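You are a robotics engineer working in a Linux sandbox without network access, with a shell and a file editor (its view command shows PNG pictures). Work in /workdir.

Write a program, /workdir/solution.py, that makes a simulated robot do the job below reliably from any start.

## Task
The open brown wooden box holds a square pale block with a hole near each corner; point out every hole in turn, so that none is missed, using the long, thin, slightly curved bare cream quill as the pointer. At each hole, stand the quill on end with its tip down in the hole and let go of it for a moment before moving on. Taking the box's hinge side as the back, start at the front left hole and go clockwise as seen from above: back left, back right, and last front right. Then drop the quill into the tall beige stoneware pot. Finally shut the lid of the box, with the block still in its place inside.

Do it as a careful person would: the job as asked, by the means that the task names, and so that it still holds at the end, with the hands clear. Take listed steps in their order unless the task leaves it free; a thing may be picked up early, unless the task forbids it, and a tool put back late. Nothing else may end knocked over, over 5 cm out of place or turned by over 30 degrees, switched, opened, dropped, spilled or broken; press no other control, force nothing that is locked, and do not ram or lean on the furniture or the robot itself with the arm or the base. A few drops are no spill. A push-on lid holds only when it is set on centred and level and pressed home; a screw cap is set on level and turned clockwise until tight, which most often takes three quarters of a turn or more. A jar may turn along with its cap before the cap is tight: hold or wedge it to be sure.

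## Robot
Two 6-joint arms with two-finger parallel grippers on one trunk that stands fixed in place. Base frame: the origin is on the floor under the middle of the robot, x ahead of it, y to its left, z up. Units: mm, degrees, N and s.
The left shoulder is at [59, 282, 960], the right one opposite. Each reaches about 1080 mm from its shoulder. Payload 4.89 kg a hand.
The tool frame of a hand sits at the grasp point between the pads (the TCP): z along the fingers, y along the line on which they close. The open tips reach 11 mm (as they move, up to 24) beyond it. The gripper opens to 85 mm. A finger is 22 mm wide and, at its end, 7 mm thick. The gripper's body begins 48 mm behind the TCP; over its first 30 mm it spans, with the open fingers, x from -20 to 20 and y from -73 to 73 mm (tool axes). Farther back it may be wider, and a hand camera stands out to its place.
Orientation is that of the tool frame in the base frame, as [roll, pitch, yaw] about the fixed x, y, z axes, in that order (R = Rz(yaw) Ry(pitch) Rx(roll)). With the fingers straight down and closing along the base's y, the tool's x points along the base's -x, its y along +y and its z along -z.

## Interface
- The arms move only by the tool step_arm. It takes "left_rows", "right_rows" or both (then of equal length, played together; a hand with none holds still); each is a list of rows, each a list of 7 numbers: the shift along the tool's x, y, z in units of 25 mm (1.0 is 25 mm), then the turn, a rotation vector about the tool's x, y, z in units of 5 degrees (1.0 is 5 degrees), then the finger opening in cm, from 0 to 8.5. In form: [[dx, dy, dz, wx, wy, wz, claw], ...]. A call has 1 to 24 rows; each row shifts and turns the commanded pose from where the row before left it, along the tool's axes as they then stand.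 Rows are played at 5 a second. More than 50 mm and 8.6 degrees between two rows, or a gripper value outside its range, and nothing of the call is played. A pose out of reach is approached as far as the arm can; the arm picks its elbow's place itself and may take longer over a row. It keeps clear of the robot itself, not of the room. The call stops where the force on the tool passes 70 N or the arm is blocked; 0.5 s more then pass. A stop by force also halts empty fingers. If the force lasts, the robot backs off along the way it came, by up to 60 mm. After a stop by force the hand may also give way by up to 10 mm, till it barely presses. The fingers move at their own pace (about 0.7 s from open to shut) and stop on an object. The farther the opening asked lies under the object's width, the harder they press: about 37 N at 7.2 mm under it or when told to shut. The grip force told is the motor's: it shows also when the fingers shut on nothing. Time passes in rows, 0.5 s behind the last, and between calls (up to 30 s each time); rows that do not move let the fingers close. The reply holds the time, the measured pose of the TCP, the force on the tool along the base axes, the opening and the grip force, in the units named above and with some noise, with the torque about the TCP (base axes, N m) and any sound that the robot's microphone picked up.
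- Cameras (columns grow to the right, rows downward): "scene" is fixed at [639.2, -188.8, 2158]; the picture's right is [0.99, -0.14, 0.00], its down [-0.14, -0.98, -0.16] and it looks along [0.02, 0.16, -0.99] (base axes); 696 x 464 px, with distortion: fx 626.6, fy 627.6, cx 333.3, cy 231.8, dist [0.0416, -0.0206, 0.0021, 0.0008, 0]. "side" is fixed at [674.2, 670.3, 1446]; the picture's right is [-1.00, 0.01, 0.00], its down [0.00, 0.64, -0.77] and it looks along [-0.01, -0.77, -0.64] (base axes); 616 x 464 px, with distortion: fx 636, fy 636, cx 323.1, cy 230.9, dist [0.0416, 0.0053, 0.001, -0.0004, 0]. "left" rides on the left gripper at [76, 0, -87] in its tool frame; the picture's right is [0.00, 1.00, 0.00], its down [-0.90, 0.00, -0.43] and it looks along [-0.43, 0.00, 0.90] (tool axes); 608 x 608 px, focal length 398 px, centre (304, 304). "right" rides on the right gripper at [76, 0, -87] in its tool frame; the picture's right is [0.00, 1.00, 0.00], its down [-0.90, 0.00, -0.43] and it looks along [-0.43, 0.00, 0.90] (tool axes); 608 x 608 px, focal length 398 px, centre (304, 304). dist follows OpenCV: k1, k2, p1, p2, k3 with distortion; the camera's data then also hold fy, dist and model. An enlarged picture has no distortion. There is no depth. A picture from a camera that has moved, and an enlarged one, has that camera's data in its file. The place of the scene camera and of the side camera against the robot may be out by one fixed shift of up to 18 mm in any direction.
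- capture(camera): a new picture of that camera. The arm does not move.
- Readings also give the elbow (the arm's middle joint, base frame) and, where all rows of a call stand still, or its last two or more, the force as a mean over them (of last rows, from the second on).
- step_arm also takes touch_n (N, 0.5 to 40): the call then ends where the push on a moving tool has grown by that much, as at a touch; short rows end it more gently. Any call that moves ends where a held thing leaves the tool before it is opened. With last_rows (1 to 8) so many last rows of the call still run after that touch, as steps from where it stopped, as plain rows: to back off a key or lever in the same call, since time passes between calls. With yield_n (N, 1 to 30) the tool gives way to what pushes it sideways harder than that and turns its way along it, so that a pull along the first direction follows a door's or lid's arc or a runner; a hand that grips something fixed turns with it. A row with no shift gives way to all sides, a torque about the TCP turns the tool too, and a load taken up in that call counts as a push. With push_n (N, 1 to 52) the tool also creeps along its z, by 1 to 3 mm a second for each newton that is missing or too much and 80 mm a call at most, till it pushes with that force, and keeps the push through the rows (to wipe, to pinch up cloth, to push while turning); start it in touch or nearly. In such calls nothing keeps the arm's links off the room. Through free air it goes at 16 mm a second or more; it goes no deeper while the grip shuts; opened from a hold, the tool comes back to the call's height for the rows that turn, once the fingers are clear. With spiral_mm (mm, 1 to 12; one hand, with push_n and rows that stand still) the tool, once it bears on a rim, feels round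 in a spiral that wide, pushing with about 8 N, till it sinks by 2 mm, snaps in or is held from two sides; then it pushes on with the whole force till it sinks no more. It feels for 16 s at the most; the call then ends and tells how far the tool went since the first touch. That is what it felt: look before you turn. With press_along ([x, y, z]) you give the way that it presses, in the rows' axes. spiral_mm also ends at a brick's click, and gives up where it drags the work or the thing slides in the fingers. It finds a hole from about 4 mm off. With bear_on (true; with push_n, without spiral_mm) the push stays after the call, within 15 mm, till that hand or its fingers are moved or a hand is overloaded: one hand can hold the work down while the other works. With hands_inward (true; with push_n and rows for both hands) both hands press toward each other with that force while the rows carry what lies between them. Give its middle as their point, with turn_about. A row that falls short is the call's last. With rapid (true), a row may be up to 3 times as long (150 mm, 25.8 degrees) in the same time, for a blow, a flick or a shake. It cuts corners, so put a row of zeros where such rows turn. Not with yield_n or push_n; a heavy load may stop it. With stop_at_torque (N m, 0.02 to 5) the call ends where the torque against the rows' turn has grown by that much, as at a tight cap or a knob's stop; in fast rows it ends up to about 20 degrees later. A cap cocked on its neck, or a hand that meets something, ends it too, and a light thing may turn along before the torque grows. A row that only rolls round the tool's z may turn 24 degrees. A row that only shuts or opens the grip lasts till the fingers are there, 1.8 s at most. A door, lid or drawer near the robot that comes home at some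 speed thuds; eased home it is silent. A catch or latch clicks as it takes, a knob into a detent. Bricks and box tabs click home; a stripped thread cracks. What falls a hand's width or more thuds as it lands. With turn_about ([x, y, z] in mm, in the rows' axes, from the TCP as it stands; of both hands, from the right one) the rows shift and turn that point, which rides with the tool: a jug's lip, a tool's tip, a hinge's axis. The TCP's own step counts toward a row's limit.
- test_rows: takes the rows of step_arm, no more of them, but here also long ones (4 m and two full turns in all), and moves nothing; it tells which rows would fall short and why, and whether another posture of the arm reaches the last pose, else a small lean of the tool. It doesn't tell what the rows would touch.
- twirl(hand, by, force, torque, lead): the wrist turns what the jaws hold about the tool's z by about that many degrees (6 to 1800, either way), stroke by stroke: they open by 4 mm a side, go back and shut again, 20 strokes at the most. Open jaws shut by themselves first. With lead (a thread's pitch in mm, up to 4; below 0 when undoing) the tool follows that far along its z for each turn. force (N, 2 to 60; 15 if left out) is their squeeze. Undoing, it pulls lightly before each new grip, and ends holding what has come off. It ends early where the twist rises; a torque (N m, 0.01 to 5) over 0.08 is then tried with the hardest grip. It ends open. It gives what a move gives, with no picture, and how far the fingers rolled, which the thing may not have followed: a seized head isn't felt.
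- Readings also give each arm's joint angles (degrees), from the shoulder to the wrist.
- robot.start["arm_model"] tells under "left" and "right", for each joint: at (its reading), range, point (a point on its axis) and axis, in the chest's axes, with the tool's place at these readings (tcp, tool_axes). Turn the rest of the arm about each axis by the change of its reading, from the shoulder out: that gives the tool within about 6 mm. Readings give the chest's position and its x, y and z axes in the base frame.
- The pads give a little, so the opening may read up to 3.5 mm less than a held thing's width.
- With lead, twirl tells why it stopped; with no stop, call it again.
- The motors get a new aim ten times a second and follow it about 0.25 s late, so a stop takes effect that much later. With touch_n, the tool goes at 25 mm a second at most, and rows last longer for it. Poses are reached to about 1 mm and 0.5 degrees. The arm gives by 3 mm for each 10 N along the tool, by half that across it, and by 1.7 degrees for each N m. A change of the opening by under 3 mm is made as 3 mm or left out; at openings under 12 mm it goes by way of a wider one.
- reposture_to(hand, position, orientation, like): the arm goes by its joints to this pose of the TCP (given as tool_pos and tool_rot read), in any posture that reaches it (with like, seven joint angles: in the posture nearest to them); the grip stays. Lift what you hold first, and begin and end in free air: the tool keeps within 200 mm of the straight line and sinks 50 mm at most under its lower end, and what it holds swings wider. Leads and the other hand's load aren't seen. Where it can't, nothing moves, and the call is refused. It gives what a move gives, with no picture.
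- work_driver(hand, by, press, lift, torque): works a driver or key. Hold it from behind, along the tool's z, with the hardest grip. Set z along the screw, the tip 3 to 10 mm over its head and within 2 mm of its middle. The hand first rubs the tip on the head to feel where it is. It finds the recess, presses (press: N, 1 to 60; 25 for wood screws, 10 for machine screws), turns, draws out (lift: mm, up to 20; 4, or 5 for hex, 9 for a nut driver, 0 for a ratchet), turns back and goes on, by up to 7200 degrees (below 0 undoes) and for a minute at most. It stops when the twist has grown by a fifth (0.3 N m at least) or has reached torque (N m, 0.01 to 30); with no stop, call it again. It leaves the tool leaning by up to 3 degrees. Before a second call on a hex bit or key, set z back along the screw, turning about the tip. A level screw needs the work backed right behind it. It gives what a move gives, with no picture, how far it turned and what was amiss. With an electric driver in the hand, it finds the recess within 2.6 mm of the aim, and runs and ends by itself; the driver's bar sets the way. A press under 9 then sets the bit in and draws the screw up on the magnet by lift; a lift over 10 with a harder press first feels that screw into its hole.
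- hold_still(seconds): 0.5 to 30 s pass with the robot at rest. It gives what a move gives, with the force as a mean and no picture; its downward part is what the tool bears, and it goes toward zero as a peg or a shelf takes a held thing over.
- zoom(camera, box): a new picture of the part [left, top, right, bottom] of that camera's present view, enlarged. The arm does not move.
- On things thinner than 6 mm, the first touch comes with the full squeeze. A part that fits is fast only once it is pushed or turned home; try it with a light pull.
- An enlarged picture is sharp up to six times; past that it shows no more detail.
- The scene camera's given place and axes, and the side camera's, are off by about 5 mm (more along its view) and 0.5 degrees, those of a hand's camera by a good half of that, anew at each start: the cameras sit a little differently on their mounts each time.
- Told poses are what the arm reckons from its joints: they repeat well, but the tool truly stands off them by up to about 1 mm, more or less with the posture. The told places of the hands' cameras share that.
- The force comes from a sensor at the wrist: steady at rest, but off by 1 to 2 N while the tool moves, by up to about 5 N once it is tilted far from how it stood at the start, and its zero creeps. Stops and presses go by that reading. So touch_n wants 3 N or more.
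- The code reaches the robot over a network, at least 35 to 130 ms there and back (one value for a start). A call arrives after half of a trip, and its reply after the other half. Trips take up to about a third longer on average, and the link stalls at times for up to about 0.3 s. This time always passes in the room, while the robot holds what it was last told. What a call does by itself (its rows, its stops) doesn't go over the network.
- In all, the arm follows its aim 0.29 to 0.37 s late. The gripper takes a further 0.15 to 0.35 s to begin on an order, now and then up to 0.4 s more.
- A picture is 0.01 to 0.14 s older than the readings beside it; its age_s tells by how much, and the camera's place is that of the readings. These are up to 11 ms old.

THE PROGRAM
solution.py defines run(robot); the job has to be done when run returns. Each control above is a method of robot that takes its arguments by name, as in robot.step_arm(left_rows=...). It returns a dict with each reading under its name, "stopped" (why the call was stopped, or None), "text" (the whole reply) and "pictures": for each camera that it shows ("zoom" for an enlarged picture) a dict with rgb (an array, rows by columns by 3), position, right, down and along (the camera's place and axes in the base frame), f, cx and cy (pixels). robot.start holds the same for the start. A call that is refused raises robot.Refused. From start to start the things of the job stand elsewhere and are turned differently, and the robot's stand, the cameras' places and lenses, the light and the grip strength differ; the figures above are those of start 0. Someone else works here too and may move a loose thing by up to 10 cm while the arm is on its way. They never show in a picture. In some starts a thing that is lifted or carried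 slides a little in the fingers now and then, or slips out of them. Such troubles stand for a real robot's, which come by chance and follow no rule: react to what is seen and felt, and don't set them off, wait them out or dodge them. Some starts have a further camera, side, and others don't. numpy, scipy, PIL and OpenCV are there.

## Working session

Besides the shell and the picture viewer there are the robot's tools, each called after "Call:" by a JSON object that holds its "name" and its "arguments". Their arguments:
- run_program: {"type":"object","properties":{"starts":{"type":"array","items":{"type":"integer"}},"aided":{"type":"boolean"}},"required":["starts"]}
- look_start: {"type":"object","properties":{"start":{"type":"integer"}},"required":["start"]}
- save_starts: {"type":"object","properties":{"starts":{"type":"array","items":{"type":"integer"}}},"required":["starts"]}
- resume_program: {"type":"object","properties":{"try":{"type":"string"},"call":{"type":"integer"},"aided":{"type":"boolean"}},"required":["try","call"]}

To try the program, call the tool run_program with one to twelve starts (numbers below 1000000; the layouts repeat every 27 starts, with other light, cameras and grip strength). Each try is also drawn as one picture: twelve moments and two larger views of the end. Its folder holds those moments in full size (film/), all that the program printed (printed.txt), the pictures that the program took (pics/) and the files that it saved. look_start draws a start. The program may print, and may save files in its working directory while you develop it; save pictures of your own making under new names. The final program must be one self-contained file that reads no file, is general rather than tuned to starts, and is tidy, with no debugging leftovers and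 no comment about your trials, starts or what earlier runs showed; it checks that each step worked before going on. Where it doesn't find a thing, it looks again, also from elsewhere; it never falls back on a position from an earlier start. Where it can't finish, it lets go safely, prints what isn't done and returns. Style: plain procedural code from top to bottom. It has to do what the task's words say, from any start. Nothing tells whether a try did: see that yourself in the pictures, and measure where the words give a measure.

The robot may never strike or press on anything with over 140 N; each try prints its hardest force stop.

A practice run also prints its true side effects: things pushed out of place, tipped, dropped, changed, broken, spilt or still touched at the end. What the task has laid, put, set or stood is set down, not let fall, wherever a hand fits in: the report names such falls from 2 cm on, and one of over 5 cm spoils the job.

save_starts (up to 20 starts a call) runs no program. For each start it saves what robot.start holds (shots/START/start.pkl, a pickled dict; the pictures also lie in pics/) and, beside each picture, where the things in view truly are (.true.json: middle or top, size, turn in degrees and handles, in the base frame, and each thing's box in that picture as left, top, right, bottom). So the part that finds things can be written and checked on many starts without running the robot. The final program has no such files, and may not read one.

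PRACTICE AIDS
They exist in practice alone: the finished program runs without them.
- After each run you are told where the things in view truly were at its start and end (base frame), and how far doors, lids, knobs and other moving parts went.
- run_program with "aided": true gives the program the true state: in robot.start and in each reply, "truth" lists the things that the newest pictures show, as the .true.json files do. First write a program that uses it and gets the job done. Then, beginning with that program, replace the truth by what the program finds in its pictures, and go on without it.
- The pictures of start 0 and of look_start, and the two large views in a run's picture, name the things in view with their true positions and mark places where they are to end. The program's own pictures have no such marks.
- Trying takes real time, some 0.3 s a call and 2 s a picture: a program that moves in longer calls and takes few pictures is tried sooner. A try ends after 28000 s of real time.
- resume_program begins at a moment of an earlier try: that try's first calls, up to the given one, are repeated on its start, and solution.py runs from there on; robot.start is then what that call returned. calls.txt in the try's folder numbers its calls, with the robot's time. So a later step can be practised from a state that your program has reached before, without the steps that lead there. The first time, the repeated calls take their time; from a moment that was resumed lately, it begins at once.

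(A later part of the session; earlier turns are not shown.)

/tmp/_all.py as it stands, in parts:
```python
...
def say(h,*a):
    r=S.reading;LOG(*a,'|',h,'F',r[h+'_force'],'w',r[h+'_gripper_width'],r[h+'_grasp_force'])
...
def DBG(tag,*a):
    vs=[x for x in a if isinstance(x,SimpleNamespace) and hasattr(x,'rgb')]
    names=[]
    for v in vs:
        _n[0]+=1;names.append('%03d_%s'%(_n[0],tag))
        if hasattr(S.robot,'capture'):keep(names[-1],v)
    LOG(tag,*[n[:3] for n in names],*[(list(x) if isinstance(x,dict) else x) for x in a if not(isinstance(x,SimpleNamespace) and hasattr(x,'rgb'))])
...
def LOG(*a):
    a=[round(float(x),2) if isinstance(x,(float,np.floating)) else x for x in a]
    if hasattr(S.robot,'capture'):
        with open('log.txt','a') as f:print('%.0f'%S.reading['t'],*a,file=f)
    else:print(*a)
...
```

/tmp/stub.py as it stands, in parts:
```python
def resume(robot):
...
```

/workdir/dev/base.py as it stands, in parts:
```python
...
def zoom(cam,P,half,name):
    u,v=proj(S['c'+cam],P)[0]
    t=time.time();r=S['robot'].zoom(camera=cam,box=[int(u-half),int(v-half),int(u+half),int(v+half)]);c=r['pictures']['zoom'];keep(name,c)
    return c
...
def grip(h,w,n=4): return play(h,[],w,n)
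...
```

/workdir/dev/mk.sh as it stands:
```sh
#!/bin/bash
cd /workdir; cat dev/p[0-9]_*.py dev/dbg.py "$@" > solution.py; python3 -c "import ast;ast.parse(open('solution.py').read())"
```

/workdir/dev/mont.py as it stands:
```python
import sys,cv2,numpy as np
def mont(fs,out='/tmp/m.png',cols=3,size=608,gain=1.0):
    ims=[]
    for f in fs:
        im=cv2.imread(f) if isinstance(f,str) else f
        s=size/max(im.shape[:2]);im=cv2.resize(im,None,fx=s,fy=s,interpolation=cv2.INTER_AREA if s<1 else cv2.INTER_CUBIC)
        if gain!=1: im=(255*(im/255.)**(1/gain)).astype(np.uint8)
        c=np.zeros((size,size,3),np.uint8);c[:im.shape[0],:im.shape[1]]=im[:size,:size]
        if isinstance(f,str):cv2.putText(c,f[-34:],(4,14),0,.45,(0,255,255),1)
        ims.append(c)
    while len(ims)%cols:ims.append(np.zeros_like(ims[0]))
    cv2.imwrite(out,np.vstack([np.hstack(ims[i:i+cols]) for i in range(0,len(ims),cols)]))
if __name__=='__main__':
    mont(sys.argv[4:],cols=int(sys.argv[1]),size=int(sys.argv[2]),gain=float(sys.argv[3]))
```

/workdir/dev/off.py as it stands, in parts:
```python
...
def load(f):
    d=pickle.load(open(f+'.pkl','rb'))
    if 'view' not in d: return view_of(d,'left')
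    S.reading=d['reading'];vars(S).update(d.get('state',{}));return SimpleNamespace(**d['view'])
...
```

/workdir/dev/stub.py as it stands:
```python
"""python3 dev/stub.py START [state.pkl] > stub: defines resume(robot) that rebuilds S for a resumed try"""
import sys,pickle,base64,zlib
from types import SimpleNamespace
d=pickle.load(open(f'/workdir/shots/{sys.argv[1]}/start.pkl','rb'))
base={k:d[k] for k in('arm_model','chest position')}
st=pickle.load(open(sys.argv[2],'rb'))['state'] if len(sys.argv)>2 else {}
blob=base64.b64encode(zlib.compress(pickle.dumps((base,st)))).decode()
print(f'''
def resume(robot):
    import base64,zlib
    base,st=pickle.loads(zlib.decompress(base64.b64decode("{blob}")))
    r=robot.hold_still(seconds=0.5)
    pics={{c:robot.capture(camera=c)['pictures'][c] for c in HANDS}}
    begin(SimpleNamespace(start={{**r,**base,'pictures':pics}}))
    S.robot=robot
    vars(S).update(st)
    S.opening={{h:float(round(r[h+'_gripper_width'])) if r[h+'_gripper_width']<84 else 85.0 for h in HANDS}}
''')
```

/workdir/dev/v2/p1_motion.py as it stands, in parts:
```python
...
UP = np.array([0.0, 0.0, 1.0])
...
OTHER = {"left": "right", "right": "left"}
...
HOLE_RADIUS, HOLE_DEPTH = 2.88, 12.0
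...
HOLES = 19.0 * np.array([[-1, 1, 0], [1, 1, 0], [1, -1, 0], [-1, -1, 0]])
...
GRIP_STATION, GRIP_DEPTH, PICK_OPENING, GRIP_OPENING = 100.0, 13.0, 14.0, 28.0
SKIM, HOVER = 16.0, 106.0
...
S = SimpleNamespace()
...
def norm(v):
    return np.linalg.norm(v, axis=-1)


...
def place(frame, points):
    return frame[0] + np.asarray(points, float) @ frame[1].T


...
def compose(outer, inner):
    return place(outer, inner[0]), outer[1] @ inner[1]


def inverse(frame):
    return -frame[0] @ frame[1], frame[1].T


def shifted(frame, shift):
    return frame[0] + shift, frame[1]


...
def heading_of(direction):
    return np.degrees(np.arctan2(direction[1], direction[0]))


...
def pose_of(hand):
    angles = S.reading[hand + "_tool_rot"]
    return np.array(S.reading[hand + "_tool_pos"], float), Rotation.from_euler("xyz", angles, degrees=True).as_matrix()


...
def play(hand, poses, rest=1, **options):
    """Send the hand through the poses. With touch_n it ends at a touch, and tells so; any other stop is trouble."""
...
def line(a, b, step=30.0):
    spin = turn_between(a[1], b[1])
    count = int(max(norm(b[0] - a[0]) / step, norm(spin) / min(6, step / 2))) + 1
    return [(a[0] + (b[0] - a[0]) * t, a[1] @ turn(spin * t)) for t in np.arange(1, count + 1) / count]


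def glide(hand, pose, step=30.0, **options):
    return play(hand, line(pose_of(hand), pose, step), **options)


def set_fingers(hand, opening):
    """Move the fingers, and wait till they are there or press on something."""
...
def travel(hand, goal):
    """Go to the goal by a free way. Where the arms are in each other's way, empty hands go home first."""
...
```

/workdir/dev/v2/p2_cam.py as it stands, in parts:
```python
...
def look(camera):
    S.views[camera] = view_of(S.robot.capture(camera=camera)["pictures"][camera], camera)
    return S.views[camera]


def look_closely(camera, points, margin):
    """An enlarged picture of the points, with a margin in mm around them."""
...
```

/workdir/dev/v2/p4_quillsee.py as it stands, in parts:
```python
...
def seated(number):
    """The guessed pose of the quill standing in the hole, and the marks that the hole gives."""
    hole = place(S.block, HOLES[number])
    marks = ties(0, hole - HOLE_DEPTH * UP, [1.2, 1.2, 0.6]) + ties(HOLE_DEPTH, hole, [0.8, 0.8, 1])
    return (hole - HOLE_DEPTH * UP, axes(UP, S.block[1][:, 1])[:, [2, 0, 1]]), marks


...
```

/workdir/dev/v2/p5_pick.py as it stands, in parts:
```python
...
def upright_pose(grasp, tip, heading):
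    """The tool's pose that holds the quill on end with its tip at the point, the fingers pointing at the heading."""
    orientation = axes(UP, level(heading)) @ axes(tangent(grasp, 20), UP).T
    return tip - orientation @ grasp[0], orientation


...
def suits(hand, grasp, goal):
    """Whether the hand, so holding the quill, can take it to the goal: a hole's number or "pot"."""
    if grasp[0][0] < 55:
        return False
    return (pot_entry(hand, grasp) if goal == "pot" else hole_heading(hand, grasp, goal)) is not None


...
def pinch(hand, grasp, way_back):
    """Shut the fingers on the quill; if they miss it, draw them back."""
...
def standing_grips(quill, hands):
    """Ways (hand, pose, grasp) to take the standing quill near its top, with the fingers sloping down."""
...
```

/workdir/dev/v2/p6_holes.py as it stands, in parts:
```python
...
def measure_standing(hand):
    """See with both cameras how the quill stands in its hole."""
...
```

View /tmp/m.png

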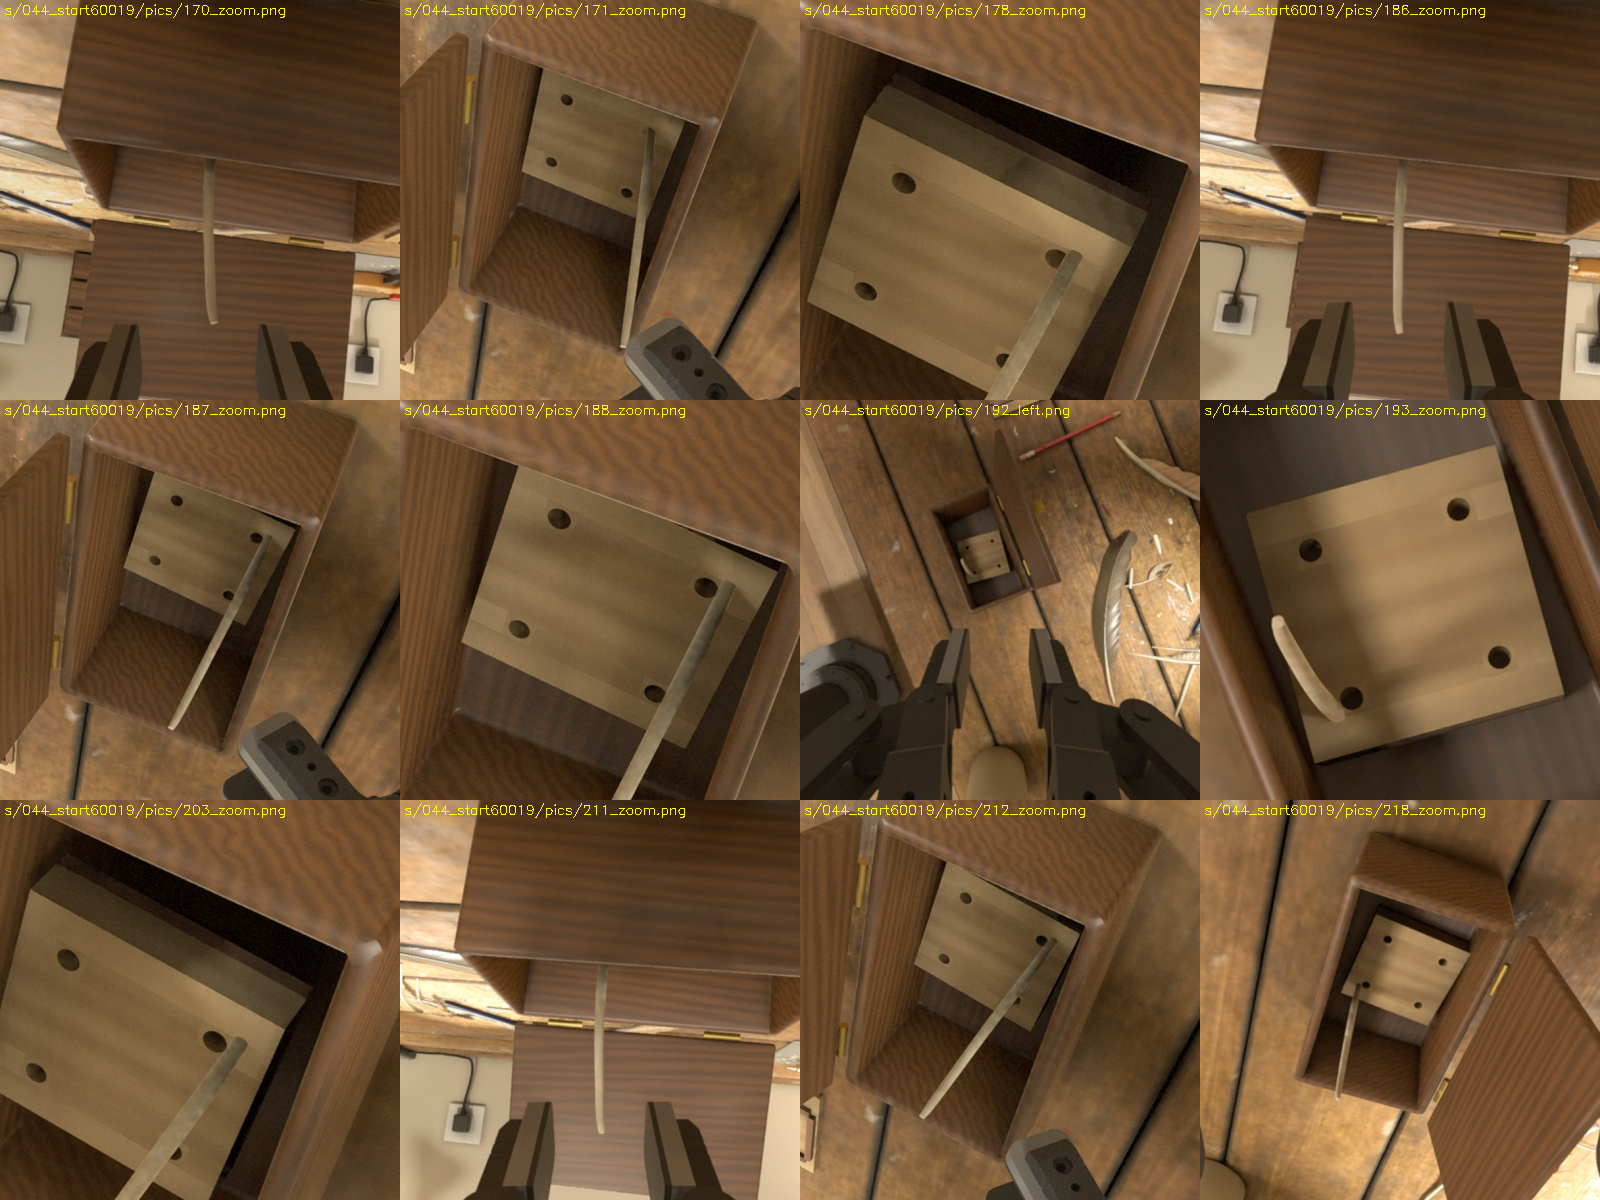

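```bash
cd /workdir; d=runs/044_start60019; awk '$2>=255 && $2<=298' $d/calls.txt | cut -c1-90 | tr '\n' ';' | sed 's/ s step_arm//g'; echo; grep -H " stand " runs/0[234]*_start*/log.txt | python3 -c "
import sys,re,numpy as np
for l in sys.stdin:
    m=re.findall(r'\[([^\[\]()]*)\]',l)
    t=np.array(m[0].split(),float);v=np.array(m[1].split(),float)
    a=np.degrees(np.arcsin(np.hypot(v[0],v[1])))
    if a>14.8 or a<11:print(l[5:20],l.split(':')[1].split()[0],t,v,round(a,1))
"
```

```text
125 256.4;126 258.5;127 260.4;128 261.9;129 266.4;130 266.5 s zoom;131 268.7;132 268.8 s zoom;133 268.9 s zoom;134 270.6;135 275.7;136 277.7;137 279.8;138 283.1;139 283.2 s zoom;140 283.2 s zoom;141 285.6;142 287.1;143 289.4;144 291.6;145 293.1;146 297.6;147 297.6 s zoom;
021_start1/log. 433 [  2.58   0.3  -11.86] [-0.28 -0.09  0.96] 17.1
021_start1/log. 463 [  2.45   0.46 -12.03] [-0.27 -0.08  0.96] 16.4
022_start0/log. 292 [  2.48   0.39 -11.56] [-0.28 -0.11  0.95] 17.5
022_start15/log 250 [  0.76   1.26 -11.98] [-0.17 -0.06  0.98] 10.4
022_start6/log. 381 [  2.72  -0.04 -11.78] [-0.29 -0.09  0.95] 17.7
022_start6/log. 411 [  2.74  -0.69 -11.32] [-0.3  -0.06  0.95] 17.8
022_start6/log. 442 [  4.01   0.91 -11.69] [-0.24 -0.13  0.96] 15.8
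022_start6/log. 462 [  1.95   0.02 -11.87] [-0.25 -0.11  0.96] 15.9
025_start0/log. 581 [  2.7    0.95 -11.61] [-0.22 -0.13  0.97] 14.8
025_start15/log 313 [  0.16   1.1  -11.91] [-0.08 -0.15  0.99] 9.8
025_start5/log. 394 [  1.66  -0.09 -11.74] [-0.29  0.    0.96] 16.9
025_start5/log. 425 [  1.69  -0.95 -11.84] [-0.29 -0.02  0.96] 16.9
025_start5/log. 455 [  1.12  -0.67 -11.98] [-0.28 -0.02  0.96] 16.3
025_start6/log. 372 [  0.6    1.6  -12.12] [-0.2  -0.2   0.96] 16.4
025_start6/log. 404 [  2.77   0.56 -11.25] [-0.27 -0.12  0.96] 17.2
025_start6/log. 435 [  2.7    0.09 -11.39] [-0.29 -0.08  0.95] 17.5
025_start6/log. 492 [  2.85   0.77 -12.1 ] [-0.25 -0.13  0.96] 16.4
026_start1098/l 217 [  2.85   0.43 -11.74] [-0.27 -0.11  0.96] 17.0
026_start1098/l 247 [  2.52   0.3  -11.87] [-0.27 -0.1   0.96] 16.7
027_start1092/l 463 [  2.72   0.81 -11.77] [-0.27 -0.11  0.96] 17.0
027_start1093/l 270 [  2.19  -0.04 -11.98] [-0.3  -0.02  0.95] 17.5
027_start1100/l 319 [  3.62   0.13 -11.56] [-0.3  -0.04  0.95] 17.6
027_start1100/l 350 [  0.75  -1.16 -11.82] [-0.26 -0.11  0.96] 16.4
027_start1100/l 381 [  1.68  -0.9  -11.56] [-0.29 -0.03  0.96] 17.0
027_start1100/l 477 [  2.09   0.2  -11.91] [-0.3  -0.05  0.95] 17.7
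029_start1113/l 245 [  0.98  -0.71 -11.86] [-0.26 -0.04  0.97] 15.3
029_start1113/l 275 [  1.76   0.42 -11.99] [-0.26 -0.06  0.96] 15.5
029_start2024/l 189 [  3.24  -0.05 -12.  ] [0.01 0.01 1.  ] 0.8Traceback (most recent call last):
  File "<string>", line 5, in <module>
    t=np.array(m[0].split(),float);v=np.array(m[1].split(),float)
               ~^^^
IndexError: list index out of range
```

Call:
{"name": "save_starts", "arguments": {"starts": [60019]}}

```text
shots/60019: start.pkl, pics/000_scene.true.json, pics/000_right.true.json, pics/000_left.true.json, pics/000_side.true.json
```

```bash
cd /workdir; bash dev/mk.sh
```

```text
(no output)
```

Call:
{"name": "run_program", "arguments": {"starts": [60019], "aided": true}}

```text
start 60019: the program ran to its end; ended at 587 s after 354 calls; force stops 0; side effects: none; picture: runs/046_start60019/film.png
truly, at the start (base frame, mm): curved long quill middle [689.0, -204.0, 762.0], turned -173.0 degrees; first jig hole top [761.0, 219.0, 771.0], turned -90.0 degrees; third jig hole top [799.0, 219.0, 771.0], turned -90.0 degrees; fourth jig hole top [799.0, 181.0, 771.0], turned -90.0 degrees; second jig hole top [761.0, 181.0, 771.0], turned -90.0 degrees; stoneware feather pot middle [675.0, -120.0, 822.0], turned 76.0 degrees; chair box lid middle [832.0, 200.0, 882.0], turned to 92.1 degrees (shut 0.0, open 105.0)
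truly, at the end (base frame, mm): curved long quill middle [815.0, 192.0, 770.0], turned -89.0 degrees; first jig hole top [761.0, 219.0, 771.0], turned -90.0 degrees; third jig hole top [799.0, 219.0, 771.0], turned -90.0 degrees; fourth jig hole top [799.0, 181.0, 771.0], turned -90.0 degrees; second jig hole top [761.0, 181.0, 771.0], turned -90.0 degrees; stoneware feather pot middle [675.0, -120.0, 822.0], turned 76.0 degrees; chair box lid middle [832.0, 200.0, 882.0], turned to 92.1 degrees (shut 0.0, open 105.0)
truly, parts that move: chair box lid turns from 0 (shut) to 105 (open) degrees: 92.1 at the start, 92.1 to 92.1 on the way, 92.1 at the end
Trouble: the quill has left the fingers
Trouble: the quill has left the fingers
Trouble: the quill isn't found
Trouble: the quill isn't found
Trouble: the quill isn't found
Not done (the quill isn't found): pointing out the front left hole, pointing out the back left hole, pointing out the back right hole, pointing out the front right hole, dropping the quill into the pot, shutting the lid.
```

```bash
cd /workdir; grep -E " (in|stand|drawn|grasp|TROUBLE|lifted|pinched) " runs/045_start60019/log.txt | sed 's/  */ /g' | cut -c1-150
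```

```text
grep: runs/045_start60019/log.txt: No such file or directory
```

```bash
cd /workdir; d=runs/046_start60019; grep -vE " (over|cal|pot|ident|fallen|trouble) " $d/log.txt | sed 's/  */ /g' | cut -c1-220 | head -24; python3 dev/mont.py 4 400 1.4 $(ls $d/*_search.png | head -4)
```

```text
45 box 008 009 010 011 012 013 [-0.5 0.5 -0.3 93. ] 1.13
79 block [780.67 200.09 782. ] 0.11 [-0.99 -2.02 7.96 -0.28 0.19 -0.02] [ 1.06 -3.64 -1.65 -0.11 -0.05 -0.15]
79 done finding the box 78.8
121 grip left (100.0, 26, 0)
133 lying 026 [ 690.73 -202.29 760.72] -174.86 116.0 116.0 [120.0, 0.0]
134 lying 027 [ 691.07 -201.8 760.73] -174.86 116.0 116.0 [120.0, 0.0]
142 pinched | left F [-0.2, 0.4, 3.0] w 3.2 21.1
150 LOST left stopped in row 4 (left hand): the held thing left the tool; the commanded pose is now the measured one [ -29.18 -397.61 138.56] [-1. -0.09 -0. ]
150 TROUBLE point_out the quill has left the fingers
150 TRUTH ([736.0, -238.0, 762.0], 162.0, 0)
166 grip right (60, 0, 0)
177 lying 033 [ 736.41 -238.55 760.69] 159.79 116.0 116.0 [120.0, 0.0]
178 lying 034 [ 736.47 -238.85 760.68] 159.8 116.0 116.0 [120.0, 0.0]
187 pinched | right F [-0.3, -0.5, 3.0] w 4.3 22.4
206 laid [ 0.39 -0.39 0.78] [ 735.77 -241.62 761.45] | right F [-0.9, -0.9, 1.7] w 4.3 23.3
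236 grip left (100.0, 20, 0)
252 lying 046 [ 737.62 -237.67 760.72] -160.35 116.0 116.0 [120.0, 0.0]
254 lying 047 [ 737.92 -237.65 760.73] -160.36 116.0 116.0 [120.0, 0.0]
262 pinched | left F [0.1, -0.7, 4.4] w 3.2 21.0
273 LOST left stopped in row 12 (left hand): the held thing left the tool; the commanded pose is now the measured one [-25.15 5.12 217.42] [ 0.05 -0.07 1. ]
273 TROUBLE point_out the quill has left the fingers
273 TRUTH ([811.0, 179.0, 799.0], -98.0, 101)
306 search 051 052 053 054
379 TROUBLE point_out the quill isn't found
```

View /tmp/m.png

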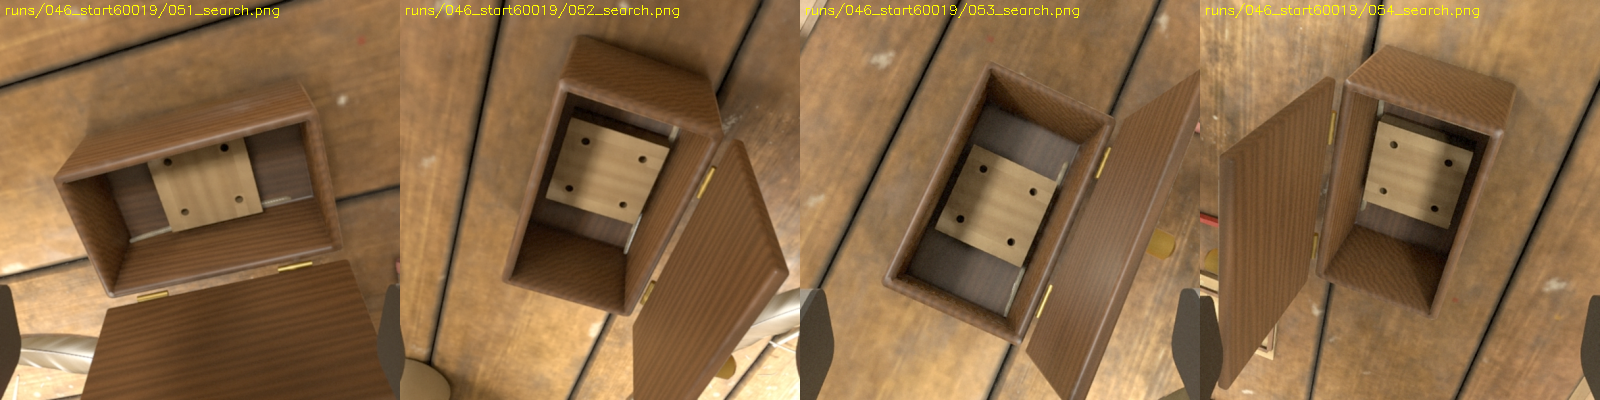

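```bash
cd /workdir; python3 dev/stub.py 60019 runs/046_start60019/047_lying.pkl > /tmp/stub19.py; cat > /tmp/y.py <<'EOF'
def snap(tag,hand='left'):
    v=look_closely('right',place(S.block,HOLES[S.hole]),14)
    DBG(tag,v);r=S.robot.capture(camera='right')
    LOG('TRUTH',[(x['name'][:9],x.get('centre',x.get('top')),x['yaw'],x.get('tilt')) for x in r['truth'] if x['name'] in('curved long quill','second jig hole')]);say(hand,tag,pose_of(hand)[0]-S.block[0])
def run(robot):
    resume(robot)
    S.opening={'left':GRIP_OPENING+8,'right':85.0}
    hand='left';S.hole=3;S.worker=hand;S.standing=seated(3)[0]
    measure_standing(hand)
    snap('stand')
    goal='pot'
    grips = list(standing_grips(S.standing, (S.worker, OTHER[S.worker])))
    hand, pose, _ = next((grip for grip in grips if suits(grip[0], grip[2], goal)), grips[0])
    LOG(pose[0]-S.block[0],pose[1])
    set_fingers(hand, GRIP_OPENING)
    travel(hand, shifted(pose, -40 * pose[1][:, 2]))
    glide(hand, pose, step=8, rest=2)
    snap('before')
    pinch(hand, compose(inverse(pose), S.standing), -45 * pose[1][:, 2])
    snap('pinched')
    hole, heading = place(S.block, HOLES[S.hole]), heading_of(pose[1][:, 2])
    inside, outside = (upright_pose(S.grasp, hole + height * UP, heading) for height in (2 - HOLE_DEPTH, SKIM))
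    way=line(pose_of(hand), inside, 4)
    play(hand,way[:len(way)//2]);snap('half')
    play(hand,way[len(way)//2:]);snap('up')
    play(hand, line(inside, outside, 3), rest=2);snap('out')
EOF
bash dev/mk.sh /tmp/stub19.py /tmp/y.py
```

```text
(no output)
```

Call:
{"name": "resume_program", "arguments": {"try": "044_start60019", "call": 138, "aided": true}}

```text
start 60019: the program ran to its end; ended at 302 s after 25 calls; force stops 0; side effects: quill upright curved is still touched; picture: runs/047_start60019/film.png
truly, at the start (base frame, mm): curved long quill middle [689.0, -204.0, 762.0], turned -173.0 degrees; first jig hole top [761.0, 219.0, 771.0], turned -90.0 degrees; third jig hole top [799.0, 219.0, 771.0], turned -90.0 degrees; fourth jig hole top [799.0, 181.0, 771.0], turned -90.0 degrees; second jig hole top [761.0, 181.0, 771.0], turned -90.0 degrees; stoneware feather pot middle [675.0, -120.0, 822.0], turned 76.0 degrees; chair box lid middle [832.0, 200.0, 882.0], turned to 92.1 degrees (shut 0.0, open 105.0)
truly, at the end (base frame, mm): curved long quill middle [763.0, 179.0, 859.0], turned 94.0 degrees; first jig hole top [764.0, 216.0, 771.0], turned -91.0 degrees; third jig hole top [802.0, 216.0, 771.0], turned -91.0 degrees; fourth jig hole top [801.0, 178.0, 771.0], turned -91.0 degrees; second jig hole top [763.0, 178.0, 771.0], turned -91.0 degrees; stoneware feather pot middle [675.0, -120.0, 822.0], turned 76.0 degrees; chair box lid middle [833.0, 200.0, 882.0], turned to 93.1 degrees (shut 0.0, open 105.0); wooden chair box middle [780.0, 200.0, 795.0], turned -90.0 degrees; four-hole leg jig middle [783.0, 197.0, 774.0], turned -91.0 degrees; dark grey feather middle [932.0, 40.0, 763.0], turned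 65.0 degrees; thick quill rail middle [981.0, 85.0, 762.0], turned -112.0 degrees; pencil middle [975.0, 325.0, 764.0], turned 3.0 degrees; small spotted feather middle [1010.0, 74.0, 763.0], turned 6.0 degrees; pointed clear quill tube middle [1040.0, 118.0, 762.0], turned -92.0 degrees; plywood gluing jig middle [945.0, 435.0, 765.0], turned -90.0 degrees; thin clear quill tube middle [1042.0, 49.0, 761.0], turned -54.0 degrees
truly, parts that move: chair box lid turns from 0 (shut) to 105 (open) degrees: 92.1 at the start, 92.1 to 93.1 on the way, 93.1 at the end
```

```bash
cd /workdir; d=$(ls -d runs/*_start60019 | tail -1); cat $d/log.txt | sed 's/  */ /g'; python3 dev/mont.py 3 400 1.5 $d/00[3-8]_*.png
```

```text
284 stand 001 002 [ 1.48 0.34 -11.54] [-0.22 0.06 0.97] [(63.0, 64.5, [120.0]), (97.0, 107.0, [])]
284 stand 003
284 TRUTH [('curved lo', [750.0, 182.0, 829.0], 157.0, 102), ('second ji', [763.0, 179.0, 771.0], -92.0, None)]
284 stand [-71.38 -13.98 127.7 ] | left F [0.2, 1.1, 0.3] w 36.0 0.1
284 [-52.13 -12.72 91.76] [[-0.46 0. 0.89]
 [-0.11 0.99 -0.06]
 [-0.88 -0.12 -0.46]]
291 before 004
291 TRUTH [('curved lo', [750.0, 182.0, 829.0], 157.0, 102), ('second ji', [763.0, 179.0, 771.0], -92.0, None)]
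291 before [-52.28 -12.88 91.8 ] | left F [0.1, 0.6, 1.4] w 28.1 0.0
295 pinched | left F [0.8, 0.4, 1.4] w 3.5 21.8
295 pinched 005
295 TRUTH [('curved lo', [750.0, 181.0, 829.0], 159.0, 103), ('second ji', [763.0, 179.0, 771.0], -92.0, None)]
295 pinched [-52.38 -12.98 91.8 ] | left F [0.8, 0.4, 1.4] w 3.5 21.8
296 half 006
296 TRUTH [('curved lo', [756.0, 181.0, 831.0], 148.0, 97), ('second ji', [763.0, 179.0, 771.0], -92.0, None)]
296 half [-42.48 -13.28 94.9 ] | left F [0.4, 0.4, 0.7] w 3.5 21.9
298 up 007
298 TRUTH [('curved lo', [763.0, 179.0, 832.0], 93.0, 90), ('second ji', [763.0, 178.0, 771.0], -91.0, None)]
298 up [-29.18 -14.98 98. ] | left F [0.8, 0.3, 0.0] w 3.5 22.2
301 out 008
301 TRUTH [('curved lo', [763.0, 179.0, 859.0], 94.0, 90), ('second ji', [763.0, 178.0, 771.0], -91.0, None)]
301 out [-29.38 -14.98 124.9 ] | left F [-0.3, 0.4, 0.2] w 3.5 22.3
```

View /tmp/m.png

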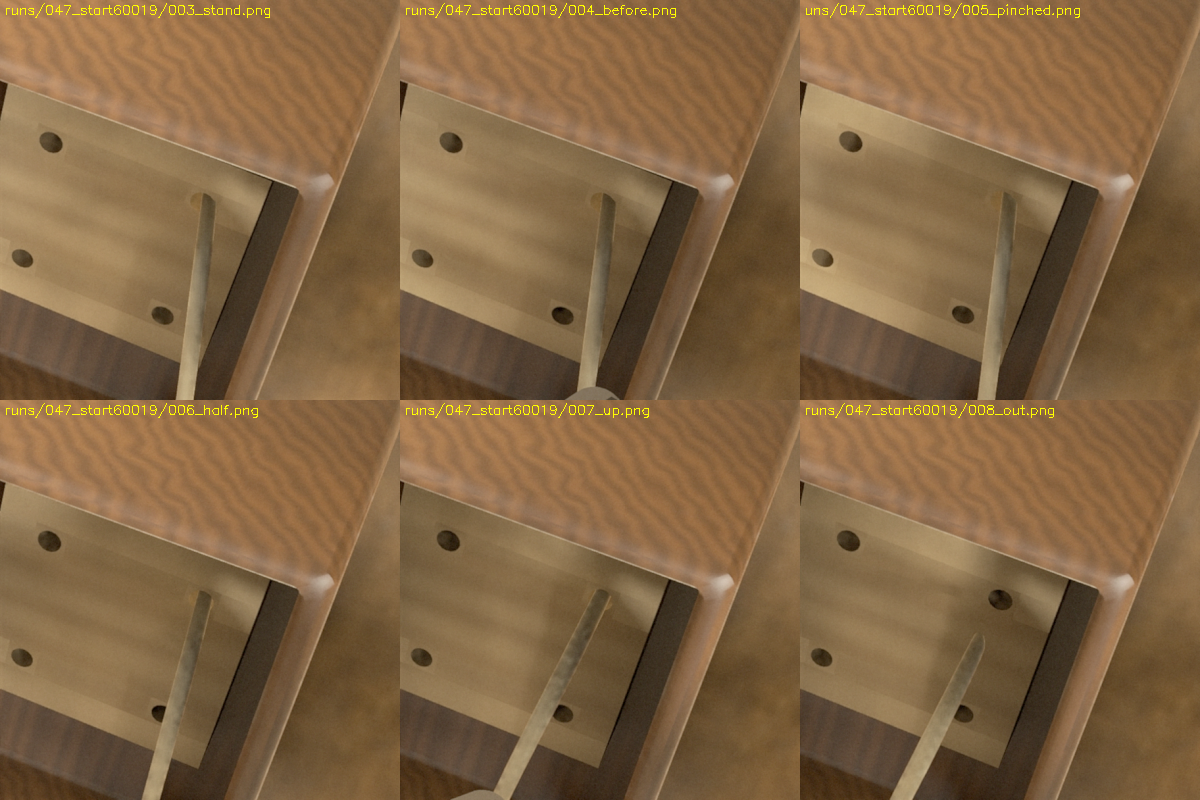

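```bash
cd /workdir; cat > /tmp/y.py <<'EOF'
def snap(tag,hand='left'):
    v=look_closely('right',np.vstack([place(S.block,HOLES),pose_of(hand)[0]]),20)
    DBG(tag,v);r=S.robot.capture(camera='right')
    DBG(tag,look('left'))
    LOG('TRUTH',[(x['name'][:9],x.get('centre',x.get('top')),x['yaw'],x.get('tilt')) for x in r['truth'] if x['name'] in('curved long quill','second jig hole')]);say(hand,tag,pose_of(hand)[0]-S.block[0],pose_of(hand)[1])
def run(robot):
    resume(robot)
    S.hole=3
    snap('pinched')
EOF
bash dev/mk.sh /tmp/stub19.py /tmp/y.py
```

```text
(no output)
```

Call:
{"name": "resume_program", "arguments": {"try": "044_start60019", "call": 145, "aided": true}}

```text
start 60019: the program ran to its end; ended at 295 s after 6 calls; force stops 0; side effects: quill upright curved is still touched; picture: runs/048_start60019/film.png
truly, at the start (base frame, mm): curved long quill middle [689.0, -204.0, 762.0], turned -173.0 degrees; first jig hole top [761.0, 219.0, 771.0], turned -90.0 degrees; third jig hole top [799.0, 219.0, 771.0], turned -90.0 degrees; fourth jig hole top [799.0, 181.0, 771.0], turned -90.0 degrees; second jig hole top [761.0, 181.0, 771.0], turned -90.0 degrees; stoneware feather pot middle [675.0, -120.0, 822.0], turned 76.0 degrees; chair box lid middle [832.0, 200.0, 882.0], turned to 92.1 degrees (shut 0.0, open 105.0)
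truly, at the end (base frame, mm): curved long quill middle [747.0, 182.0, 832.0], turned 153.0 degrees; first jig hole top [765.0, 219.0, 773.0], turned -96.0 degrees; third jig hole top [803.0, 215.0, 780.0], turned -96.0 degrees; fourth jig hole top [799.0, 177.0, 780.0], turned -96.0 degrees; second jig hole top [762.0, 181.0, 773.0], turned -96.0 degrees; stoneware feather pot middle [675.0, -120.0, 822.0], turned 76.0 degrees; chair box lid middle [833.0, 200.0, 882.0], turned to 93.1 degrees (shut 0.0, open 105.0); wooden chair box middle [780.0, 200.0, 795.0], turned -90.0 degrees; four-hole leg jig middle [781.0, 198.0, 780.0], turned -96.0 degrees; dark grey feather middle [932.0, 40.0, 763.0], turned 65.0 degrees; thick quill rail middle [981.0, 85.0, 762.0], turned -112.0 degrees; pencil middle [975.0, 325.0, 764.0], turned 3.0 degrees; small spotted feather middle [1010.0, 74.0, 763.0], turned 6.0 degrees; pointed clear quill tube middle [1040.0, 118.0, 762.0], turned -92.0 degrees; plywood gluing jig middle [945.0, 435.0, 765.0], turned -90.0 degrees; thin clear quill tube middle [1042.0, 49.0, 761.0], turned -54.0 degrees
truly, parts that move: chair box lid turns from 0 (shut) to 105 (open) degrees: 92.1 at the start, 92.1 to 93.1 on the way, 93.1 at the end
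```

```bash
cd /workdir; d=$(ls -d runs/*_start60019 | tail -1); cat $d/log.txt | sed 's/  */ /g'; python3 dev/mont.py 2 500 1.4 $d/00[12]_*.png; for n in 171 178; do python3 -c "
import json;d=json.load(open('runs/044_start60019/pics/${n}_zoom.json'));print({k:d[k] for k in d if k in ('position','age_s')})"; done
```

```text
294 pinched 001
294 pinched 002
294 TRUTH [('curved lo', [747.0, 182.0, 832.0], 153.0, 101), ('second ji', [762.0, 181.0, 773.0], -96.0, None)]
294 pinched [-49.97 -15.49 91.9 ] [[-0.45 -0. 0.89]
 [-0.11 0.99 -0.06]
 [-0.88 -0.12 -0.45]] | left F [-0.5, 0.7, 3.8] w 3.5 21.7
{'position': [732.4, -50.3, 1067.3], 'age_s': 0.038}
{'position': [732.4, -50.3, 1067.3], 'age_s': 0.046}
```

View /tmp/m.png

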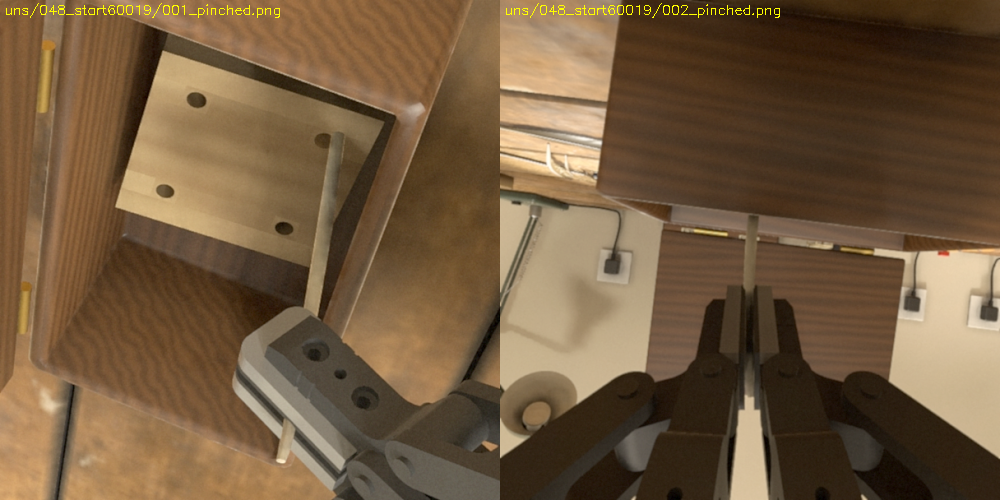

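```bash
cd /workdir; cat > /tmp/y.py <<'EOF'
def state():
    r=S.robot.capture(camera='right')
    T={x['name']:x for x in r['truth']}
    q=T.get('curved long quill');h=T.get('second jig hole');b=T.get('fourth jig hole')
    return q and (q['centre'],q['yaw'],q['tilt']),h and (h['top'],h['yaw']),b and b['top'][2]
def run(robot):
    resume(robot)
    hand='left';S.opening={'left':28.0,'right':85.0}
    base=pose_of(hand);rng=np.random.default_rng(1)
    LOG(state())
    for k in range(24):
        set_fingers(hand,1)
        s=state();LOG(k,s,S.reading['left_gripper_width'],S.reading['left_force'])
        if s[2] and s[2]>772:break
        set_fingers(hand,28)
        off=rng.normal(0,0.5,3)
        play(hand,[shifted(base,off)],rest=2)
EOF
bash dev/mk.sh /tmp/stub19.py /tmp/y.py
```

```text
(no output)
```

Call:
{"name": "resume_program", "arguments": {"try": "044_start60019", "call": 143, "aided": true}}

```text
start 60019: the program ran to its end; ended at 458 s after 124 calls; force stops 0; side effects: none; picture: runs/049_start60019/film.png
truly, at the start (base frame, mm): curved long quill middle [689.0, -204.0, 762.0], turned -173.0 degrees; first jig hole top [761.0, 219.0, 771.0], turned -90.0 degrees; third jig hole top [799.0, 219.0, 771.0], turned -90.0 degrees; fourth jig hole top [799.0, 181.0, 771.0], turned -90.0 degrees; second jig hole top [761.0, 181.0, 771.0], turned -90.0 degrees; stoneware feather pot middle [675.0, -120.0, 822.0], turned 76.0 degrees; chair box lid middle [832.0, 200.0, 882.0], turned to 92.1 degrees (shut 0.0, open 105.0)
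truly, at the end (base frame, mm): curved long quill middle [744.0, 182.0, 829.0], turned 156.0 degrees; first jig hole top [761.0, 217.0, 771.0], turned -97.0 degrees; third jig hole top [799.0, 212.0, 771.0], turned -97.0 degrees; fourth jig hole top [794.0, 174.0, 771.0], turned -97.0 degrees; second jig hole top [756.0, 179.0, 771.0], turned -97.0 degrees; stoneware feather pot middle [675.0, -120.0, 822.0], turned 76.0 degrees; chair box lid middle [843.0, 200.0, 880.0], turned to 105.0 degrees (shut 0.0, open 105.0); wooden chair box middle [780.0, 200.0, 795.0], turned -90.0 degrees; four-hole leg jig middle [777.0, 195.0, 774.0], turned -97.0 degrees; dark grey feather middle [932.0, 40.0, 763.0], turned 65.0 degrees; thick quill rail middle [981.0, 85.0, 762.0], turned -112.0 degrees; pencil middle [975.0, 325.0, 764.0], turned 3.0 degrees; small spotted feather middle [1010.0, 74.0, 763.0], turned 6.0 degrees; pointed clear quill tube middle [1040.0, 118.0, 762.0], turned -92.0 degrees; plywood gluing jig middle [945.0, 435.0, 765.0], turned -90.0 degrees; thin clear quill tube middle [1042.0, 49.0, 761.0], turned -54.0 degrees
truly, parts that move: chair box lid turns from 0 (shut) to 105 (open) degrees: 92.1 at the start, 92.1 to 105 on the way, 105 at the end
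```

```bash
cd /workdir; d=$(ls -d runs/*_start60019 | tail -1); cat $d/log.txt | sed 's/  */ /g;s/\.0//g'; grep -c "left the fingers" runs/029_start2024/printed.txt; grep -E " (in|stand|grasp|tips) " runs/029_start2024/log.txt | head -8 | sed 's/  */ /g' | cut -c1-170
```

```text
290 (([750, 182, 829], 157, 102), ([763, 179, 771], -92), 771)
294 0 (([750, 181, 829], 156, 102), ([763, 179, 771], -92), 771) 3.5 [-0.6, 0, 0.4]
301 1 (([751, 182, 829], 156, 102), ([763, 179, 771], -92), 771) 3.5 [0, -0.2, 0.5]
308 2 (([750, 181, 829], 157, 102), ([763, 179, 771], -92), 771) 3.5 [0.6, 0.3, 0.2]
315 3 (([750, 181, 829], 157, 102), ([763, 179, 771], -92), 771) 3.5 [0.2, 0.5, 0.7]
322 4 (([751, 181, 829], 157, 102), ([763, 179, 771], -92), 771) 3.5 [0.6, -0.2, 0.1]
329 5 (([751, 180, 829], 157, 103), ([763, 178, 771], -91), 771) 3.5 [0.6, 0, 0.5]
336 6 (([751, 181, 829], 156, 103), ([763, 178, 771], -91), 771) 3.5 [1.2, -0.2, 0.6]
343 7 (([751, 180, 829], 156, 103), ([763, 177, 771], -91), 771) 3.5 [1.3, 0.3, 0.2]
350 8 (([751, 182, 829], 156, 103), ([763, 179, 771], -91), 771) 3.5 [0.5, 0.4, -0.3]
357 9 (([750, 180, 829], 157, 103), ([763, 178, 771], -91), 771) 3.5 [0.3, 0.6, 0.3]
364 10 (([751, 181, 829], 156, 102), ([763, 178, 771], -91), 771) 3.5 [0.8, 0.2, 0.2]
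370 11 (([751, 180, 829], 157, 103), ([763, 178, 771], -91), 771) 3.5 [0.8, 0.4, 0.8]
377 12 (([751, 181, 829], 155, 103), ([763, 178, 771], -91), 771) 3.5 [0.3, 0.7, 0]
384 13 (([751, 180, 829], 156, 103), ([763, 177, 771], -91), 771) 3.5 [0.5, 0.5, 0]
391 14 (([751, 181, 829], 155, 103), ([763, 178, 771], -91), 771) 3.5 [0.6, 0.1, 0.5]
398 15 (([751, 180, 829], 157, 103), ([763, 178, 771], -91), 771) 3.5 [0.8, 0.1, 0.1]
405 16 (([751, 181, 829], 155, 102), ([763, 178, 771], -91), 771) 3.5 [0.9, 0.5, 0.6]
412 17 (([751, 181, 829], 155, 103), ([763, 178, 771], -91), 771) 3.5 [0.6, 0.1, 0.4]
419 18 (([751, 182, 829], 157, 103), ([763, 178, 771], -91), 771) 3.5 [1.1, 0, 1]
426 19 (([751, 180, 829], 157, 103), ([763, 178, 771], -91), 771) 3.5 [1.5, 0.9, 0.9]
433 20 (([751, 181, 829], 157, 102), ([763, 178, 771], -91), 771) 3.5 [1.3, 0.4, 0.6]
440 21 (([744, 181, 832], 152, 103), ([756, 177, 771], -96), 771) 3.5 [0.4, 0.6, 0.4]
447 22 (([744, 182, 829], 156, 103), ([756, 179, 771], -97), 771) 3.5 [0.7, 0.1, 0.6]
454 23 (([744, 182, 830], 156, 103), ([756, 179, 771], -97), 771) 3.5 [0.6, -0.5, 0.4]
0
141 grasp 024 025 moved [ 0.03 1.34 -0.46] pinch [-3.17 0.09 25.91] [(80.5, 81.5), (75.0, 109.5)]
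141 tips [-0.07 0.38]
145 grasp 026 027 moved [ 0.09 0.43 -0.43] pinch [-2.15 0.03 25.98] [(53.0, 55.5), (78.5, 104.5)]
152 in 0 0,0 [ -0.16 0.52 -12.22] | right F [-0.1, -2.1, -1.5] w 2.9 29.7
159 stand 028 029 [ 1.44 -0.13 -11.73] [-0.21 0.09 0.97] [(55.5, 58.0, [120.0]), (102.5, 107.0, [120.0])]
175 grasp 030 031 moved [ 0.54 1.16 -0.78] pinch [ 3.41 -0.07 13.64] [(84.5, 84.5), (77.0, 79.0)]
182 in 1 0,0 [ -0.15 0.94 -11.29] | right F [0.2, -1.7, -1.7] w 3.6 31.1
189 stand 032 033 [ 3.24 -0.05 -12. ] [0.01 0.01 1. ] [(4.5, 102.5, []), (32.5, 107.0, [])]
```

```bash
cd /workdir; cat > /tmp/y.py <<'EOF'
def state():
    r=S.robot.zoom(camera='right',box=[250,250,352,352])
    r=r if any(x['name']=='curved long quill' for x in r['truth']) else S.robot.capture(camera='right')
    T={x['name']:x for x in r['truth']}
    q=T.get('curved long quill')
    return np.array(q['centre']+[q['yaw'],q['tilt']]) if q else np.zeros(5)
def run(robot):
    resume(robot)
    hand='left';S.opening={'left':28.0,'right':85.0}
    base=pose_of(hand);rng=np.random.default_rng(2)
    s0=state();LOG(s0)
    set_fingers(hand,1)
    for k in range(6):
        robot.hold_still(seconds=25);s=state();LOG('hold',s-s0)
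    last=s
    for k in range(70):
        set_fingers(hand,28)
        off=rng.normal(0,0.5,3)+(last-s0)[:3]*[1,1,0]*(norm((last-s0)[:2])>2.5)
        play(hand,[shifted(base,off)],rest=1)
        set_fingers(hand,1)
        s=state()
        if norm((s-last)[:3])>2.5:LOG(k,s-last,S.reading['left_gripper_width'],S.reading['left_force'],S.reading['text'][-150:])
        last=s
EOF
bash dev/mk.sh /tmp/stub19.py /tmp/y.py
```

```text
(no output)
```

Call:
{"name": "resume_program", "arguments": {"try": "044_start60019", "call": 143, "aided": true}}

```text
start 60019: the program ran to its end; ended at 922 s after 368 calls; force stops 0; side effects: quill upright curved is still touched; picture: runs/050_start60019/film.png
truly, at the start (base frame, mm): curved long quill middle [689.0, -204.0, 762.0], turned -173.0 degrees; first jig hole top [761.0, 219.0, 771.0], turned -90.0 degrees; third jig hole top [799.0, 219.0, 771.0], turned -90.0 degrees; fourth jig hole top [799.0, 181.0, 771.0], turned -90.0 degrees; second jig hole top [761.0, 181.0, 771.0], turned -90.0 degrees; stoneware feather pot middle [675.0, -120.0, 822.0], turned 76.0 degrees; chair box lid middle [832.0, 200.0, 882.0], turned to 92.1 degrees (shut 0.0, open 105.0)
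truly, at the end (base frame, mm): curved long quill middle [754.0, 142.0, 829.0], turned 158.0 degrees; first jig hole top [766.0, 178.0, 771.0], turned -90.0 degrees; third jig hole top [804.0, 179.0, 771.0], turned -90.0 degrees; fourth jig hole top [804.0, 141.0, 771.0], turned -90.0 degrees; second jig hole top [766.0, 140.0, 771.0], turned -90.0 degrees; stoneware feather pot middle [675.0, -120.0, 822.0], turned 76.0 degrees; chair box lid middle [842.0, 197.0, 880.0], turned to 105.0 degrees (shut 0.0, open 105.0); wooden chair box middle [779.0, 196.0, 795.0], turned -90.0 degrees; four-hole leg jig middle [785.0, 159.0, 774.0], turned -90.0 degrees; dark grey feather middle [932.0, 40.0, 763.0], turned 65.0 degrees; thick quill rail middle [981.0, 85.0, 762.0], turned -112.0 degrees; small spotted feather middle [1010.0, 74.0, 763.0], turned 6.0 degrees; pencil middle [975.0, 325.0, 764.0], turned 3.0 degrees; pointed clear quill tube middle [1040.0, 118.0, 762.0], turned -92.0 degrees; thin clear quill tube middle [1042.0, 49.0, 761.0], turned -54.0 degrees; clear quill offcut middle [1071.0, 144.0, 762.0], turned -87.0 degrees
truly, parts that move: chair box lid turns from 0 (shut) to 105 (open) degrees: 92.1 at the start, 92.1 to 105 on the way, 105 at the end
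```

```bash
cd /workdir; d=$(ls -d runs/*_start60019 | tail -1); cat $d/log.txt | sed 's/  */ /g;s/\.0//g' | cut -c1-250
```

```text
290 [750. 182. 829. 157. 102.]
294 hold [ 0. -1. 0. 0. 1.]
294 hold [ 0. -1. 0. 0. 1.]
294 hold [ 1. -1. 0. 0. 1.]
294 hold [ 1. -1. 0. 0. 1.]
294 hold [ 1. -1. 0. 0. 1.]
294 hold [ 1. -1. 0. 0. 1.]
590 20 [-7. 0. 6. 1. 2.] 3.5 [1.2, 1, 0.4] allow a turn about the tool's z of: [180, -160]
chest position: [0, 0, 959.9]
chest axes: [[1, 0, 0], [0, 1, 0], [0, 0, 1]]
597 21 [ 3. 0. -6. 1. -2.] 3.5 [1, -0.5, -0.2] allow a turn about the tool's z of: [180, -160]
chest position: [0, 0, 959.9]
chest axes: [[1, 0, 0], [0, 1, 0], [0, 0, 1]]
618 24 [-5. -1. 5. 3. 2.] 3.5 [1.1, 0.6, 0.7] allow a turn about the tool's z of: [180, -160]
chest position: [0, 0, 959.9]
chest axes: [[1, 0, 0], [0, 1, 0], [0, 0, 1]]
625 25 [ 2. -1. -5. 0. -2.] 3.5 [1.7, 0.8, 0.8] allow a turn about the tool's z of: [180, -160]
chest position: [0, 0, 959.9]
chest axes: [[1, 0, 0], [0, 1, 0], [0, 0, 1]]
665 31 [8. 1. 4. 6. 2.] 3.5 [1.2, 0.6, 0.6] allow a turn about the tool's z of: [180, -160]
chest position: [0, 0, 959.9]
chest axes: [[1, 0, 0], [0, 1, 0], [0, 0, 1]]
672 32 [ 2. -2. -4. -6. -2.] 3.5 [1.1, -0.1, 0.3] allow a turn about the tool's z of: [180, -160]
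chest position: [0, 0, 959.9]
chest axes: [[1, 0, 0], [0, 1, 0], [0, 0, 1]]
```

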